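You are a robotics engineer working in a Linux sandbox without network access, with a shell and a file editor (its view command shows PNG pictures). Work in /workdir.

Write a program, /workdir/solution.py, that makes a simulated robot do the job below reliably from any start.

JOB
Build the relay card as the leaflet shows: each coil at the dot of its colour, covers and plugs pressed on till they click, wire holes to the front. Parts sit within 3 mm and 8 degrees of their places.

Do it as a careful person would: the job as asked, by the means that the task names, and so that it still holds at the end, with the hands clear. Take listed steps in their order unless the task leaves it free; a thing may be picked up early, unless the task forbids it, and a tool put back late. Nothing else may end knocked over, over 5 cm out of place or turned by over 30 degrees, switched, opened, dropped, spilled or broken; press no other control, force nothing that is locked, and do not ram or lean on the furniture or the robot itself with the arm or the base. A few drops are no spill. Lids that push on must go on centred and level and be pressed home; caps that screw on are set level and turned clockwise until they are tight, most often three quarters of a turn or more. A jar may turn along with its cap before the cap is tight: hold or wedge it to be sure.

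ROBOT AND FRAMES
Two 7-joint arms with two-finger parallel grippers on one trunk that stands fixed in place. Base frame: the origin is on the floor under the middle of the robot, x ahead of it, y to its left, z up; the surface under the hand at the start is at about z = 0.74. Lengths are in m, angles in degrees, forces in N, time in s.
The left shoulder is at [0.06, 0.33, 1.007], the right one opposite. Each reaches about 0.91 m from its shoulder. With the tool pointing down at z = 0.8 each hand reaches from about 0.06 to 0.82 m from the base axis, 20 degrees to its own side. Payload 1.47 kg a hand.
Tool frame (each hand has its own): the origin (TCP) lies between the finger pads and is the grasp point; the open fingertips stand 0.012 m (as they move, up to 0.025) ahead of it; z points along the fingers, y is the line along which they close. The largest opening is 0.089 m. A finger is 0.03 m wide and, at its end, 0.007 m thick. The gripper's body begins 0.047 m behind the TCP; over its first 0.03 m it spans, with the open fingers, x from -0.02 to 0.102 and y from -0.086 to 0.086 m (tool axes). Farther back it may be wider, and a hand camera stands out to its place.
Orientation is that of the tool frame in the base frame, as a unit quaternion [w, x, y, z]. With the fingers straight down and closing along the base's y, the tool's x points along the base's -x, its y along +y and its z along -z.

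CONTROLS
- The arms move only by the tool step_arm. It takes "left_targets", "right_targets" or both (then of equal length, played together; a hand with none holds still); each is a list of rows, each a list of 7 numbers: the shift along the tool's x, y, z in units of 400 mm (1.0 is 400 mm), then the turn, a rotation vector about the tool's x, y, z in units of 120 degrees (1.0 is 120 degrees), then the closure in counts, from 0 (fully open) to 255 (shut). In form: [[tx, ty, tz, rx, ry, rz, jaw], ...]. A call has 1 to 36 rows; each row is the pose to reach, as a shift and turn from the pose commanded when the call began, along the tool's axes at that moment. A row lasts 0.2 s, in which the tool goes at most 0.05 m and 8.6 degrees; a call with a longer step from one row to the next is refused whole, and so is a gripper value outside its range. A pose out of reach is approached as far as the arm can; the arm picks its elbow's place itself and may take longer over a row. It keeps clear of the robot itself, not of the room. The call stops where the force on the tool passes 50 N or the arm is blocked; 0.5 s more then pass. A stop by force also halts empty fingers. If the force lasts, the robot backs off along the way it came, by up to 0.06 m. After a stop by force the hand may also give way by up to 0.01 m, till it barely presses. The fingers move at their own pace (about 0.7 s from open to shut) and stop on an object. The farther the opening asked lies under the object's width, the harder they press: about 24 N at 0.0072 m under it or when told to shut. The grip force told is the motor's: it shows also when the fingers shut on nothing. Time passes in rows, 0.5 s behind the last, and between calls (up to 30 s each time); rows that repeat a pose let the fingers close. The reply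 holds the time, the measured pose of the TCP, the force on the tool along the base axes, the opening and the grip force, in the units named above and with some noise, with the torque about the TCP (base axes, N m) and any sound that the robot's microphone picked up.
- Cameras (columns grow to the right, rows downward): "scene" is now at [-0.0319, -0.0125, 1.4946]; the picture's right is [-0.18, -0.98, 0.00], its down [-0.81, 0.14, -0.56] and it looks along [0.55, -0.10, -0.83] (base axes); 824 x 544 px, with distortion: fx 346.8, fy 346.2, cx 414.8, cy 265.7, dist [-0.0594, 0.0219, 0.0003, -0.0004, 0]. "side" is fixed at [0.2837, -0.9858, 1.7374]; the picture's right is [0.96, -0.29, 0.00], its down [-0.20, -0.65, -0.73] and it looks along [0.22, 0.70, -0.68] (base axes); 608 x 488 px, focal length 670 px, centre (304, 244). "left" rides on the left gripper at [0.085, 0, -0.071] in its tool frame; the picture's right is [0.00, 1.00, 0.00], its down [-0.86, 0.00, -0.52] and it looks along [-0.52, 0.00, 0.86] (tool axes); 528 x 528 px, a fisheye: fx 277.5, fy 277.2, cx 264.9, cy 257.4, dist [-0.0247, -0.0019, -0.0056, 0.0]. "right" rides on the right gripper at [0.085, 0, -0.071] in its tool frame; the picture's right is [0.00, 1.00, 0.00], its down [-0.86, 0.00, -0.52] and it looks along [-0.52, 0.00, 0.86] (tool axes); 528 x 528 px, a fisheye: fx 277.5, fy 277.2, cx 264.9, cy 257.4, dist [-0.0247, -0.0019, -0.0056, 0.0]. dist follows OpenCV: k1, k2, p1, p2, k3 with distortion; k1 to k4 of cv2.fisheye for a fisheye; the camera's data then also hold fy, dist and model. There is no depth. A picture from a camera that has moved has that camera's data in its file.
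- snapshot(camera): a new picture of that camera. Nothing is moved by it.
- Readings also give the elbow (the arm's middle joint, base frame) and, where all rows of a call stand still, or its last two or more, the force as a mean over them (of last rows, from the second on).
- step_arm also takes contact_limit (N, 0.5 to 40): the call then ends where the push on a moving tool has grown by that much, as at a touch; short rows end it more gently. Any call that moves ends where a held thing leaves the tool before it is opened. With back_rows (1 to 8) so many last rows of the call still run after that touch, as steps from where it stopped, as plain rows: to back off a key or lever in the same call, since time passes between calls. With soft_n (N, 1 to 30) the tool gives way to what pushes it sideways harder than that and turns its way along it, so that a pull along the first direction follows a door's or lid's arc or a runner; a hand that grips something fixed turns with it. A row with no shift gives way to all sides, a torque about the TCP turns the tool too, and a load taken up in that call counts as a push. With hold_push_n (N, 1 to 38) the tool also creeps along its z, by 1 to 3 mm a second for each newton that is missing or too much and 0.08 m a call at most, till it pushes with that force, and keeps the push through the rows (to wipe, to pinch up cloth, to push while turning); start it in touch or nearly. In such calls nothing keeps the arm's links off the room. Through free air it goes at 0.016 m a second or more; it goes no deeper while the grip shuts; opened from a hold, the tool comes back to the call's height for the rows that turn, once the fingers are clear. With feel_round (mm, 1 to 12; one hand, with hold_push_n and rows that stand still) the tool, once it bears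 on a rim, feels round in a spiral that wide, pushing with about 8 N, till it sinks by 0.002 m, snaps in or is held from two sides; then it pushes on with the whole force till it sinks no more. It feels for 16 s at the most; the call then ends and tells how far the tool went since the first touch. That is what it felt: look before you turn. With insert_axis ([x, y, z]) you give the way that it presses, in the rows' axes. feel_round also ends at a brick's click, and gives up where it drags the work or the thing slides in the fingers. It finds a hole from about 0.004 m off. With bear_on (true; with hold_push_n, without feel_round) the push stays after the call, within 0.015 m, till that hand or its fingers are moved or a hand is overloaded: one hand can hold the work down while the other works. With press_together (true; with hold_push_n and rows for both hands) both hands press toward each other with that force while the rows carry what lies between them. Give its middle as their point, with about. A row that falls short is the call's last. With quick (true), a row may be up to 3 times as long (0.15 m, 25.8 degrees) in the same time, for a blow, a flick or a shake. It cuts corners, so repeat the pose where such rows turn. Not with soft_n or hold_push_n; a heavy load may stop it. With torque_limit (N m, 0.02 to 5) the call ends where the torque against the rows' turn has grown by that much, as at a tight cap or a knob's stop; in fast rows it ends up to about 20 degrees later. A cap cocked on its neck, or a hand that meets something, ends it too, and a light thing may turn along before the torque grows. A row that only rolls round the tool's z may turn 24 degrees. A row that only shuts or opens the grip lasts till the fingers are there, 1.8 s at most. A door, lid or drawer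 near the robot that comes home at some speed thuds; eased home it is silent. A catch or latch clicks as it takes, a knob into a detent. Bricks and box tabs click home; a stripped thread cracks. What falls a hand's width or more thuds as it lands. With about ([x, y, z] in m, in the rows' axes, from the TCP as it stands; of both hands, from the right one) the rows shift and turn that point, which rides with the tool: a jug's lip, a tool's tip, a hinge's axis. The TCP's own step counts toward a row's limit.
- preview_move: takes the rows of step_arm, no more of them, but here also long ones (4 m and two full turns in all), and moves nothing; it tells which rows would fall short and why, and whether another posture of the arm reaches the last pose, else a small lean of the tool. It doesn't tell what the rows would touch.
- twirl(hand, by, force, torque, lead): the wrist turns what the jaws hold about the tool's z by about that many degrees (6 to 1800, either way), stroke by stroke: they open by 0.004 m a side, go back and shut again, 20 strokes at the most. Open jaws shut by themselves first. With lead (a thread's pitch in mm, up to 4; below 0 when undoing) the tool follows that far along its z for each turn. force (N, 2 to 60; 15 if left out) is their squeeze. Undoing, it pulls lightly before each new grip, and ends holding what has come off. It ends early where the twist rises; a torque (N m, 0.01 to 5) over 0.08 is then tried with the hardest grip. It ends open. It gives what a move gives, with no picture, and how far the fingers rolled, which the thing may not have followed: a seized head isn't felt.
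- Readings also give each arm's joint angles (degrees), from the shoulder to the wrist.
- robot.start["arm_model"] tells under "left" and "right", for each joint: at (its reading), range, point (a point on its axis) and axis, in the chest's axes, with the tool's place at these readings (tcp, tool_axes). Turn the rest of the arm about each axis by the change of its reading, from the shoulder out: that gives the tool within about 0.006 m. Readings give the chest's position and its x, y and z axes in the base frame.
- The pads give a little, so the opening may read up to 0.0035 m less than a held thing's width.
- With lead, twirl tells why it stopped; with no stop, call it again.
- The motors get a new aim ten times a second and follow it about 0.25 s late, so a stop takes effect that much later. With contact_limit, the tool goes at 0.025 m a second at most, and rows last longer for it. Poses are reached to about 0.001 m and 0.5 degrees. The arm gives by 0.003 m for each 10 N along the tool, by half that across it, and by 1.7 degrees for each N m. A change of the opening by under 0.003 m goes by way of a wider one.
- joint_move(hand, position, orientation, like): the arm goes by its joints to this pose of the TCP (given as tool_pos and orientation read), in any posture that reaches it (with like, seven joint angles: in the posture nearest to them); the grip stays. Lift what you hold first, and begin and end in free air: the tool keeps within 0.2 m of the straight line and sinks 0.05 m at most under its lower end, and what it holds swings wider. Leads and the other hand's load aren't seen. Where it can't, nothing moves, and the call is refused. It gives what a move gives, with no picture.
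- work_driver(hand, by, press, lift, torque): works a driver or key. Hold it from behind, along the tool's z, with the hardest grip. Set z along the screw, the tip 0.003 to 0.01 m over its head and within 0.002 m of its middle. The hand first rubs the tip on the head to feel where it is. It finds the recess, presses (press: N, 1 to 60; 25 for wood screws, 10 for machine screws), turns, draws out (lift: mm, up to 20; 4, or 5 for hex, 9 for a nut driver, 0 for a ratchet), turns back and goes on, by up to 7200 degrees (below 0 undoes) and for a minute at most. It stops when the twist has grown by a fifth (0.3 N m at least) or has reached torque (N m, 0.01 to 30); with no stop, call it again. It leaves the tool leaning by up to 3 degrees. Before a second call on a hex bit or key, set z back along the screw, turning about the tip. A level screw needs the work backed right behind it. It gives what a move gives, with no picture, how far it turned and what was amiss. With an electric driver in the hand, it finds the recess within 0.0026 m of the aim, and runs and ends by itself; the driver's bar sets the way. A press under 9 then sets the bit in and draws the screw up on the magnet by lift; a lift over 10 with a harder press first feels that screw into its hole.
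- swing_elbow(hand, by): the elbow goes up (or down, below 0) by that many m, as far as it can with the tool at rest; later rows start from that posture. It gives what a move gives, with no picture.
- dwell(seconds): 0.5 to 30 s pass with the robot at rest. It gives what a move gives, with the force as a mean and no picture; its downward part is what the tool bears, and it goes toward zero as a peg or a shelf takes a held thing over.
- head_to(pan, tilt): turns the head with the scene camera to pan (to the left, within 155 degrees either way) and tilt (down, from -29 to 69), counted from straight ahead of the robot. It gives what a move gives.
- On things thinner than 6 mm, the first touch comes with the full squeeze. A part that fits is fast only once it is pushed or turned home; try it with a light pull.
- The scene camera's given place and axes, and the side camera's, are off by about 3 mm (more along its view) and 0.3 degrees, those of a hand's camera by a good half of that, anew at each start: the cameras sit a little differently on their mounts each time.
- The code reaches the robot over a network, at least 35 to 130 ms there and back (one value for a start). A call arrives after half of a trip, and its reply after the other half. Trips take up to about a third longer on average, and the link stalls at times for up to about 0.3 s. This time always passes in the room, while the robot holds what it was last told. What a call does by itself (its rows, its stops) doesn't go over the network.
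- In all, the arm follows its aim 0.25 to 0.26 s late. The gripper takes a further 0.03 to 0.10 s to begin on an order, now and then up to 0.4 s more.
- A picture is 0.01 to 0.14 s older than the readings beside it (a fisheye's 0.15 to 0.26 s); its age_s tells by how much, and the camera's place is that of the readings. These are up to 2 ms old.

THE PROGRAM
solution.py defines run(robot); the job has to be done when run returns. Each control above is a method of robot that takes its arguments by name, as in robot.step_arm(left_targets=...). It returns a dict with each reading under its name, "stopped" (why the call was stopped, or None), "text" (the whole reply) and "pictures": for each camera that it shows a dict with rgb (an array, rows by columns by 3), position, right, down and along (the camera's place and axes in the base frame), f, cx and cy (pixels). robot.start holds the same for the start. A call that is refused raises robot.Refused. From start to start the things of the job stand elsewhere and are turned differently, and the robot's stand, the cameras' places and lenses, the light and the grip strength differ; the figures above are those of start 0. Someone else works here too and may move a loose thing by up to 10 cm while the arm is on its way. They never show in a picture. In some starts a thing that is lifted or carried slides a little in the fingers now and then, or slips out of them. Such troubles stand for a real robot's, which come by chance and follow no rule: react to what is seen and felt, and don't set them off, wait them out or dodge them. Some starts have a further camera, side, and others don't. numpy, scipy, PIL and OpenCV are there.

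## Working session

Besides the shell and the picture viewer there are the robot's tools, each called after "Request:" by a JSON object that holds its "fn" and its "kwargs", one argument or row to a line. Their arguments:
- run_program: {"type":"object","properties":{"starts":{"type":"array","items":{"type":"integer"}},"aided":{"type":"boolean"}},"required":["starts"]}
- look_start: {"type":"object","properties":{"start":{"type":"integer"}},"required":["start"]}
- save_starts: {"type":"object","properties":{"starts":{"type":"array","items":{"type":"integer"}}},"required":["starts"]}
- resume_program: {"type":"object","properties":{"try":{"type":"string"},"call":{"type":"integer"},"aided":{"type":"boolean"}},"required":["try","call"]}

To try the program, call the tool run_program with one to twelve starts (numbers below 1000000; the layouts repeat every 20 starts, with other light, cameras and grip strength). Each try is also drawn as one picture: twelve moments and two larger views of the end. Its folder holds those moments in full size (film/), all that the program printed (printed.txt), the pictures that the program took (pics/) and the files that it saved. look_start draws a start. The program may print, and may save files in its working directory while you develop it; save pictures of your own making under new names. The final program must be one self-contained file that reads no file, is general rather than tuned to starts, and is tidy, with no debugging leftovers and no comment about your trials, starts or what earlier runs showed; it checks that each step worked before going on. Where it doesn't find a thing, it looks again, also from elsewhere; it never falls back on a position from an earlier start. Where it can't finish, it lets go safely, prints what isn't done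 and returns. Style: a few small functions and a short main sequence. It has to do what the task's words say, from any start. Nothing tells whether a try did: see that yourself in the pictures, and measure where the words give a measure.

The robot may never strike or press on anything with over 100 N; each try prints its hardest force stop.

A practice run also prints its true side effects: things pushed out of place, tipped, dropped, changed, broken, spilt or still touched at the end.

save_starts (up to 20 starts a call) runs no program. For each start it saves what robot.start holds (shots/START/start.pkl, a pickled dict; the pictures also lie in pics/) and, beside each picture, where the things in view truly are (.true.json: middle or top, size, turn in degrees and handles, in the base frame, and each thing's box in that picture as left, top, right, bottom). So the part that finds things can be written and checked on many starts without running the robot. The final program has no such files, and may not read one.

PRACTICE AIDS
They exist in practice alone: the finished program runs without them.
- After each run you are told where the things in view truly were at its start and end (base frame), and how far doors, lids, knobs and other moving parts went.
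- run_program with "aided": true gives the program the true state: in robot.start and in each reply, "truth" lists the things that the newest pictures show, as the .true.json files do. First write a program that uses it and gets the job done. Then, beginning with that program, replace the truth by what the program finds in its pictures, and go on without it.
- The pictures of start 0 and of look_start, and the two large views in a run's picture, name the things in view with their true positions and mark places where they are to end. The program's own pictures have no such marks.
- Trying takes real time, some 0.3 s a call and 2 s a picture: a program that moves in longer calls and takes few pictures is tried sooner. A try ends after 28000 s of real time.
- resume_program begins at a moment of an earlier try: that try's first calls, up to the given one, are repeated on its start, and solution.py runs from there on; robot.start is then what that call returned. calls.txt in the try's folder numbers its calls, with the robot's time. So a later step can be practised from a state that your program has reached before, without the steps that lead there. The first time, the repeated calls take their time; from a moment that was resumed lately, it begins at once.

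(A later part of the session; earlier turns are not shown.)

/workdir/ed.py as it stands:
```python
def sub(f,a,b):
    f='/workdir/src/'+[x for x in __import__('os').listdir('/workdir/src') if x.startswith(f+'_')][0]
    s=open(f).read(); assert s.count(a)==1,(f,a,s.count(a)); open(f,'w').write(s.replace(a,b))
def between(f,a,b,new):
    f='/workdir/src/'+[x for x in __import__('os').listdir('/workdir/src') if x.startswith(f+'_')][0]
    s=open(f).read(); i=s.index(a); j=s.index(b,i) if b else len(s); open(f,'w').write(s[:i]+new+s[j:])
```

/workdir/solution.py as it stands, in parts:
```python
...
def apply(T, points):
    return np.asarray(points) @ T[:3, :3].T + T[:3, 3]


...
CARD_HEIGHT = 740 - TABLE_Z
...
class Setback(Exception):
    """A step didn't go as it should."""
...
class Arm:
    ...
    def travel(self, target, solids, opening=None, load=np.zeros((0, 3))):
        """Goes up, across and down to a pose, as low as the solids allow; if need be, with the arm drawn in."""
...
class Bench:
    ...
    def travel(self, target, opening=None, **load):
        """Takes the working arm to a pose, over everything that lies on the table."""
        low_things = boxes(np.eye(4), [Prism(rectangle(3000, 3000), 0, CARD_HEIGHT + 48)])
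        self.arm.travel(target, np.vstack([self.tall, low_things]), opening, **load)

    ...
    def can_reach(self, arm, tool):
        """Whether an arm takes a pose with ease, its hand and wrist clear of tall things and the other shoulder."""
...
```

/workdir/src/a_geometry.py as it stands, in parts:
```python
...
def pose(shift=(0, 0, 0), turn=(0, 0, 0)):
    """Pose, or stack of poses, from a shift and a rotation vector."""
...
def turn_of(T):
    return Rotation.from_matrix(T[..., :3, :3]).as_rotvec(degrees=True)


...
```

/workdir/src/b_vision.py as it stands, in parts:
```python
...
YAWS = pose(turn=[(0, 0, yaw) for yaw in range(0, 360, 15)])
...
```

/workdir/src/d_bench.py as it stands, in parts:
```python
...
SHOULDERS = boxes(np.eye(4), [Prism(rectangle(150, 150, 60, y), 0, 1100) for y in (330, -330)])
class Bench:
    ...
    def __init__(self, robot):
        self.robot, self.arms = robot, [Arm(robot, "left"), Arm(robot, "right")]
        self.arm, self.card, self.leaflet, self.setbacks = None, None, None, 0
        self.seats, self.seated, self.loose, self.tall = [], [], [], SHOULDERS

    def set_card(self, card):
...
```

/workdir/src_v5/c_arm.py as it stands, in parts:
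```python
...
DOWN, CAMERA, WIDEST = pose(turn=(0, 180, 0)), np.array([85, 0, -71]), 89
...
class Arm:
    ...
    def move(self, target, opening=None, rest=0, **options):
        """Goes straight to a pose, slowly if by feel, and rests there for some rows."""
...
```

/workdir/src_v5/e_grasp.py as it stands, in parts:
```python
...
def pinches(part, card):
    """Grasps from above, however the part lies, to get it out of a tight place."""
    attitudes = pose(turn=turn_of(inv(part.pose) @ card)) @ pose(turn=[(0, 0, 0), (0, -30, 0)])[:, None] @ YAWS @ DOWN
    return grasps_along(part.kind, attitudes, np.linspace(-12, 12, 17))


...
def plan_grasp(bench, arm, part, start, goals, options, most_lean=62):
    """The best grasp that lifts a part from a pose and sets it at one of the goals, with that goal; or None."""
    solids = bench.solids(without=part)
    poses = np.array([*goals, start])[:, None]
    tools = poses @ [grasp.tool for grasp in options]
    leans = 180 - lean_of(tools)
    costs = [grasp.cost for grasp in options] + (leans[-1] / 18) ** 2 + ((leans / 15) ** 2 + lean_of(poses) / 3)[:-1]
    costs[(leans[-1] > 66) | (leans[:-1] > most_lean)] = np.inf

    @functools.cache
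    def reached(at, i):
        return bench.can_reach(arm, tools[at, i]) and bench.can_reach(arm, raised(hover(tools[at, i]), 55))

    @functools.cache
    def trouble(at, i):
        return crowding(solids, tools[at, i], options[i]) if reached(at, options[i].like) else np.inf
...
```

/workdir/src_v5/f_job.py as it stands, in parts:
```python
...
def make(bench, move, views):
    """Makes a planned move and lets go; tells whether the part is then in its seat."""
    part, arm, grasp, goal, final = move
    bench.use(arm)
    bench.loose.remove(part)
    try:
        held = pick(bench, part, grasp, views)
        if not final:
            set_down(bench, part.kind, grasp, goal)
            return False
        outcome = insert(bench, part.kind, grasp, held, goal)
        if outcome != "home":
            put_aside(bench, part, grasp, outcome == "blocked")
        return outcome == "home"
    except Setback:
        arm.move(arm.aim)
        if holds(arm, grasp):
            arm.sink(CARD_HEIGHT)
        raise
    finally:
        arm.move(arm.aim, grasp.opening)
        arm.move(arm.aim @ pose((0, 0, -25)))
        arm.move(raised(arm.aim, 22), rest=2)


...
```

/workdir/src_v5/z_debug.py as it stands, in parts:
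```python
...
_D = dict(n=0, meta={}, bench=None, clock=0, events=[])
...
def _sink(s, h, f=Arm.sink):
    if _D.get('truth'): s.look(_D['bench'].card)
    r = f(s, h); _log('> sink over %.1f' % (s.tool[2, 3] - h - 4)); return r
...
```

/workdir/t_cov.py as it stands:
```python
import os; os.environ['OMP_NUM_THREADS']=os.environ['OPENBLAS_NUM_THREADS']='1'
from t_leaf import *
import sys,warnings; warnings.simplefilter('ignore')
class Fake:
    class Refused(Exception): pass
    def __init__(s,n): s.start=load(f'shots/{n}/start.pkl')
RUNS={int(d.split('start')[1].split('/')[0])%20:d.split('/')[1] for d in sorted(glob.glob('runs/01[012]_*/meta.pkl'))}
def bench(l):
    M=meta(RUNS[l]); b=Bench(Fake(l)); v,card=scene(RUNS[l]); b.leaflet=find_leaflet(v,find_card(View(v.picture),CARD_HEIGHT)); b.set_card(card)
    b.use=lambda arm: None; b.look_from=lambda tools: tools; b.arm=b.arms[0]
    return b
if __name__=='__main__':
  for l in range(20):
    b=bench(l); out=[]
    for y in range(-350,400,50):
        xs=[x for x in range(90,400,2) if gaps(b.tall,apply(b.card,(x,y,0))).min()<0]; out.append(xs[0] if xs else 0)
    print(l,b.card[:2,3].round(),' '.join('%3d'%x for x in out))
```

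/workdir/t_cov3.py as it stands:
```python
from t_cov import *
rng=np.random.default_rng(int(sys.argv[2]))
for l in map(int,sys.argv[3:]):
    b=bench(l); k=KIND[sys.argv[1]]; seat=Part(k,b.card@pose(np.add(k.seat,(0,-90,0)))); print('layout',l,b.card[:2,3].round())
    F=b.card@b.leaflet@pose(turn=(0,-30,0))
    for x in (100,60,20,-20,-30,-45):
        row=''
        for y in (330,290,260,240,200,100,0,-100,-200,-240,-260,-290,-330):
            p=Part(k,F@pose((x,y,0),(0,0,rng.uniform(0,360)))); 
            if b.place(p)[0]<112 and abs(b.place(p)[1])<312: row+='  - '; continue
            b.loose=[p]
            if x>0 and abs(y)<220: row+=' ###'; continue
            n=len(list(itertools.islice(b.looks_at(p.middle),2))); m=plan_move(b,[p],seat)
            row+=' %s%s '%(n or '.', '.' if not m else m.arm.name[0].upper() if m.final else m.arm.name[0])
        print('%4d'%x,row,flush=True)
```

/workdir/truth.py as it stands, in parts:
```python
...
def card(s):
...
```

```bash
cd /workdir && python - <<'E'
from ed import *
sub('e','''    attitudes = pose(turn=turn_of(inv(part.pose) @ card)) @ pose(turn=[(0, 0, 0), (0, -30, 0)])[:, None] @ YAWS @ DOWN
''','''    leans = pose(turn=[(0, 0, 0), (0, -30, 0), (35, 0, 0), (-35, 0, 0)])
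    attitudes = pose(turn=turn_of(inv(part.pose) @ card)) @ leans[:, None] @ YAWS @ DOWN
''')
sub('e','''    costs[(leans[-1] > 66)''','''    costs += 15 * sum(norm(tools[-1, :, :3, 3] - T[:3, 3], axis=1) < 3 for T in bench.failed_grips)
    costs[(leans[-1] > 66)''')
sub('d','''        self.seats, self.seated, self.loose, self.tall = [], [], [], SHOULDERS
''','''        self.seats, self.seated, self.loose, self.failed_grips, self.tall = [], [], [], [], SHOULDERS
''')
sub('f','''    except Setback:
        arm.move(arm.aim)
''','''    except Setback:
        bench.failed_grips.append(part.pose @ grasp.tool)
        arm.move(arm.aim)
''')
E
(timeout 570 python t_cov3.py armature 0 13 0 > /tmp/c1.txt & timeout 570 python t_cov3.py armature 0 6 19 > /tmp/c2.txt; wait); cat /tmp/c1.txt /tmp/c2.txt
```

```text
layout 13 [441. -20.]
 100  2L  2L  2l  2l  ### ### ### ### ### 2r  2r  2R  2R 
  60  2L  2L  2l  2l  ### ### ### ### ### 2r  2r  2R  2R 
  20  2L  2L  2L  2l  ### ### ### ### ### 2r  2R  2R  2R 
 -20  2L  2L  2L  2L  2.  2.  2l  2.  2.  2R  2R  2R  2R 
 -30  2L  2L  2L  2L  2l  2L  2L  2R  2r  2R  2R  2R  2R 
 -45  2L  2L  2L  2L  2L  2L  2L  2R  2R  2R  2R  2R  2R 
layout 0 [541. -70.]
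 100  2L  2l  2L  2l  ### ### ### ### ### 1.  1.  1r  .r 
  60  2L  2L  2l  2l  ### ### ### ### ### 2.  2.  2r  2r 
  20  2L  2L  2R  2.  ### ### ### ### ### 2.  2r  2R  2R 
 -20   -   -   -   -  2.  2.  2.  2r  2r  2R  2R  2R  2R 
 -30   -   -   -   -   -  2r  2R  2r  2R  2R  2R  2R  2R 
 -45   -   -   -   -   -   -  2R  2R  2R  2R  2R  2R  2R 
layout 6 [540.  30.]
 100  2L  2l  2l  2.  ### ### ### ### ### 2r  2.  2R  2r 
  60  2L  2L  2l  2l  ### ### ### ### ### 2.  2r  2R  2R 
  20  2L  2L  2L  2.  ### ### ### ### ### 2.  2R  2R  2R 
 -20  2L  2L  2L  2L  2.  2.  2l  2.  2.  2R  2R  2R  2R 
 -30  2L  2L   -  2l  2l  2L  2L  2R  2r  2R  2R  2R  2R 
 -45  2L  2L   -   -   -   -  2L  2R  2R  2R  2R  2R  2R 
layout 19 [ 541. -120.]
 100  2l  2l  2.  2.  ### ### ### ### ### 2r  2r  2r  2R 
  60  2L  2.  2l  2.  ### ### ### ### ### 2r  2R  2R  2R 
  20  2L  2l  2l  2.  ### ### ### ### ### 2r  2R  2R  2R 
 -20  2L  2L  2L  2l  2l  2.  2.  2r  2r  2R  2R  2R  2R 
 -30  2l  2R  2L  2l  2L  2l  2R  2r   -  2R  2R  2R  2R 
 -45  2L  2L  2L  2L  2L  2R   -   -   -  2R  2R  2R  2R 
```

```bash
cd /workdir && cat stress.py; for r in runs/01[01]_*; do grep -B3 "^PRINT Setback: stopped" $r/log.txt | grep -E "left the tool" | grep -v PRINT | cut -c1-100 | sed "s|^|$r|"; done
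```

```text
# ================= stress only: lets parts fall on the way, to practise the recovery
_S = dict(rng=None, n=0)
def insert(bench, kind, held, seat, f=insert):
    if _S['rng'] is None:
        r = _S['rng'] = np.random.default_rng(int(abs(bench.robot.start['left_tool_pos'][0]) * 1e4)); _S['when'] = {r.integers(0, 4), r.integers(4, 6), r.integers(6, 8), r.integers(8, 12), r.integers(12, 16)}
    r, arm = _S['rng'], bench.arm
    if len(bench.seated) in _S['when']:
        _S['when'].remove(len(bench.seated))
        for _ in range(30):
            a = r.uniform(0.2, 1.0); p = (1 - a) * (arm.tool @ held)[:3, 3] + a * seat[:3, 3]
            T = pose(turn=(0, 0, r.uniform(0, 360))) @ pose(turn=(0, r.choice([0, 20, 40, 55]), 0)) @ DOWN @ held
            T[:3, 3] = 0; T[:3, 3] = p[0], p[1], CARD_HEIGHT + 58 - apply(T, kind.edges)[:, 2].min()
            if bench.can_reach(arm, T @ inv(held)):
                bench.travel(T @ inv(held), load=apply(held, kind.points)); arm.move(arm.aim, 60)
                raise Setback('STRESS drop ' + kind.name)
    return f(bench, kind, held, seat)
def _deaf(s, control, target, f=Arm.command, **k):
    r = f(s, control, target, **k); n = len(_D['bench'].seated)
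    if 'heard: snap' in r['text'] and n in (9, 13) and n not in _S.setdefault('deaf', []):
        _S['deaf'].append(n); _log('STRESS deaf'); r['text'] = r['text'].replace('heard: snap', '')
    return r
Arm.command = _deaf
```

```bash
cd /workdir && for r in runs/01[01]_*; do grep -B2 "STOP.*left the tool" $r/log.txt | cut -c1-135 | sed "s|^|${r#runs/}|"; done
```

```text
010_start40> pick -> (0.2 -0.0 -28.5|0.0 0.1 -0.0) cpu0.5
010_start40  258 476s l s (127.6 277.0 93.1|17.9 -0.1 -0.0) F [-0.5 -0.6 -0.3] w13.8 g28  
010_start40  259 478s l j (-80.5 250.8 170.6|106.2 -0.2 -0.6) F [-1.3  0.8  0.2] w0.0 g23 J[23, -5, -2, 130, -1, 54, -53] d58 STOP stopped (left h
010_start47> pick -> (-0.3 -0.0 -36.2|-0.0 0.1 -0.0) cpu0.4
010_start47  617 1150s l s (-135.3 10.0 91.3|178.3 -0.1 0.2) F [-0.7  0.4 -0.7] w18.2 g25  
010_start47  618 1153s l j (-62.0 -67.7 95.0|45.5 0.2 0.2) F [-0.4  1.   0.1] w0.0 g21 J[53, 18, -1, 114, 0, 48, -83] d45 STOP stopped (left hand)
010_start48> pick -> (0.6 -0.0 -35.4|-0.0 0.2 -0.0) cpu0.4
010_start48  409 776s r s (-125.4 -40.2 91.6|123.5 -0.2 0.1) F [-0.3  0.  -0.2] w18.0 g28  
010_start48  410 780s r j (-64.6 44.2 100.3|-79.5 0.0 -0.2) F [-0.5  1.   0.2] w0.0 g23 J[43, -2, -4, 140, 0, 42, -62] d77 STOP stopped (right han
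010_start48--
010_start48  572 1141s r s (-99.2 -101.1 82.1|0.2 0.1 0.2) F [ 0.2 -1.3 -0.1] w17.9 g28  
010_start48  573 1142s r j (-135.1 10.3 81.9|0.3 0.0 -0.2) F [-0.5 -0.4  0. ] w0.4 g23 J[42, -13, 1, 156, 0, 38, -138] d1 
010_start48  574 1143s r s (-135.2 10.1 81.6|0.2 0.1 -0.2) F [-0.4  1.3 -0.4] w0.4 g23  STOP stopped in row 1 (right hand): the held thing left th
011_start63> pick -> (0.5 -0.0 -28.3|-0.0 -0.2 -0.0) cpu0.4
011_start63  210 363s l s (-175.3 27.6 86.5|55.4 0.1 0.2) F [-0.2 -0.2 -0.1] w14.4 g28  
011_start63  211 365s l j (6.6 86.0 87.2|2.1 0.3 0.2) F [ 0.4 -0.1 -0.2] w0.1 g22 J[25, 13, 1, 123, 0, 44, -152] d3 STOP stopped (left hand): the 
011_start64> pick -> (0.2 -0.0 -36.5|-0.0 -0.1 -0.0) cpu0.4
011_start64  550 967s r s (-148.5 -225.0 92.9|139.0 0.1 0.2) F [-0.3  0.7 -0.5] w17.8 g28  
011_start64  551 970s r j (-71.8 -121.2 110.6|-89.8 -0.5 0.2) F [0.7 0.5 1.1] w0.0 g22 J[32, -11, 0, 148, -1, 44, -58] d83 STOP stopped (right han
011_start65> pick -> (-0.5 -0.0 -28.5|-0.0 0.1 -0.0) cpu0.4
011_start65  188 342s l s (-151.7 248.2 86.2|-152.8 -0.1 0.1) F [ 0.1  0.2 -0.3] w13.7 g22  
011_start65  189 346s l j (-18.4 130.8 98.3|49.1 0.0 0.3) F [ 0.4  0.1 -0.5] w0.0 g18 J[26, 9, 2, 127, -1, 45, -102] d47 STOP stopped (left hand):
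011_start65--
011_start65  256 452s l s (-107.7 324.3 42.1|-73.8 -14.9 0.0) F [-0.5 -0.1  0.1] w0.0 g18 {'cont': 12} 
011_start65> pick -> (-1.9 0.0 -35.4|-90.0 -0.0 -15.1) cpu0.4
011_start65  257 452s l s (-107.2 324.2 43.0|-74.0 -15.1 0.2) F [0.1 0.4 0.1] w0.0 g18  STOP stopped in row 1 (left hand): the held thing left the
011_start65--
011_start65> pick -> (0.0 0.0 -37.8|0.0 0.2 0.0) cpu0.3
011_start65  633 1129s r s (-129.9 -160.1 95.2|-1.0 0.1 -0.0) F [ 0.1  0.6 -0.4] w17.6 g0  
011_start65  634 1130s r j (-91.6 -100.4 103.8|0.2 -0.0 0.1) F [-0.4  4.2  0.2] w0.0 g18 J[28, -4, 3, 142, 1, 42, -149] d26 STOP stopped (right ha
011_start65--
011_start65> pick -> (-1.3 0.0 -41.7|180.0 -45.0 -0.0) cpu0.5
011_start65  717 1299s l s (-101.1 9.0 98.3|0.1 45.0 0.1) F [-0.6 -0.7 -0.5] w18.0 g22  
011_start65  718 1302s l j (-113.8 124.6 152.6|81.8 21.3 0.0) F [ 0.3 -0.8 -0.1] w0.0 g18 J[27, -15, 0, 146, 29, 45, -91] d97 STOP stopped (left h
011_start69> pick -> (0.2 0.0 -28.7|-0.0 0.0 0.0) cpu0.4
011_start69  209 384s l s (-127.7 340.8 91.9|-25.2 -0.0 -0.1) F [ 0.9  0.2 -0.2] w14.2 g21  
011_start69  210 388s l j (-57.2 266.7 110.3|-129.0 0.3 -0.1) F [-0.5 -0.9  0.7] w0.2 g17 J[15, -8, -2, 144, -1, 43, 64] d208 STOP stopped (left h
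011_start69--
011_start69> pick -> (4.8 -0.0 -29.1|-0.0 -0.2 -0.0) cpu0.4
011_start69  312 578s l s (-115.9 322.1 92.5|-20.3 0.1 0.1) F [ 0.1 -0.1  0.7] w13.9 g21  
011_start69  313 581s l j (-41.7 230.0 109.0|-149.5 -0.1 -0.3) F [-1.2 -1.9  0.4] w0.0 g16 J[18, -3, -1, 139, 0, 44, 48] d192 STOP stopped (left h
```

```bash
cd /workdir && cat > stress.py <<'E'

# ================= practice only: opens the fingers on the way, to test the recovery
_S = dict(rng=None, n=0)
class _Cap(Exception): pass
def insert(bench, kind, grasp, held, seat, f=insert):
    if _S['rng'] is None:
        r = _S['rng'] = np.random.default_rng(int(abs(bench.robot.start['left_tool_pos'][0]) * 1e4) + int(bench.card[0, 3] * 100)); _S['when'] = {r.integers(0, 4), r.integers(4, 8), r.integers(8, 12), r.integers(12, 16)}
    r, arm = _S['rng'], bench.arm
    if len(bench.seated) in _S['when']:
        _S['when'].remove(len(bench.seated))
        for _ in range(30):
            a = r.uniform(0.2, 1.0); p = (1 - a) * (arm.tool @ held)[:3, 3] + a * seat[:3, 3]
            T = pose(turn=(0, 0, r.uniform(0, 360))) @ pose(turn=(0, r.choice([0, 10, 20, 40]), 0)) @ DOWN @ held
            T[:3, 3] = 0; T[:3, 3] = p[0], p[1], CARD_HEIGHT + 58 - apply(T, kind.edges)[:, 2].min()
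            if bench.can_reach(arm, T @ inv(held)):
                bench.travel(T @ inv(held), load=apply(held, kind.points)); arm.move(arm.aim, 60)
                raise Setback('STRESS drop ' + kind.name)
    return f(bench, kind, grasp, held, seat)
def fill(bench, seat, f=fill):
    if _D['n'] > 1150: raise _Cap('cap')
    return f(bench, seat)
E
sed -i "s/    if _D.get('truth'): s.look(_D\['bench'\].card)/    pass/" src/z_debug.py
./build.sh && cat stress.py >> solution.py && python -m py_compile solution.py
```

```text
1339 solution.py
```

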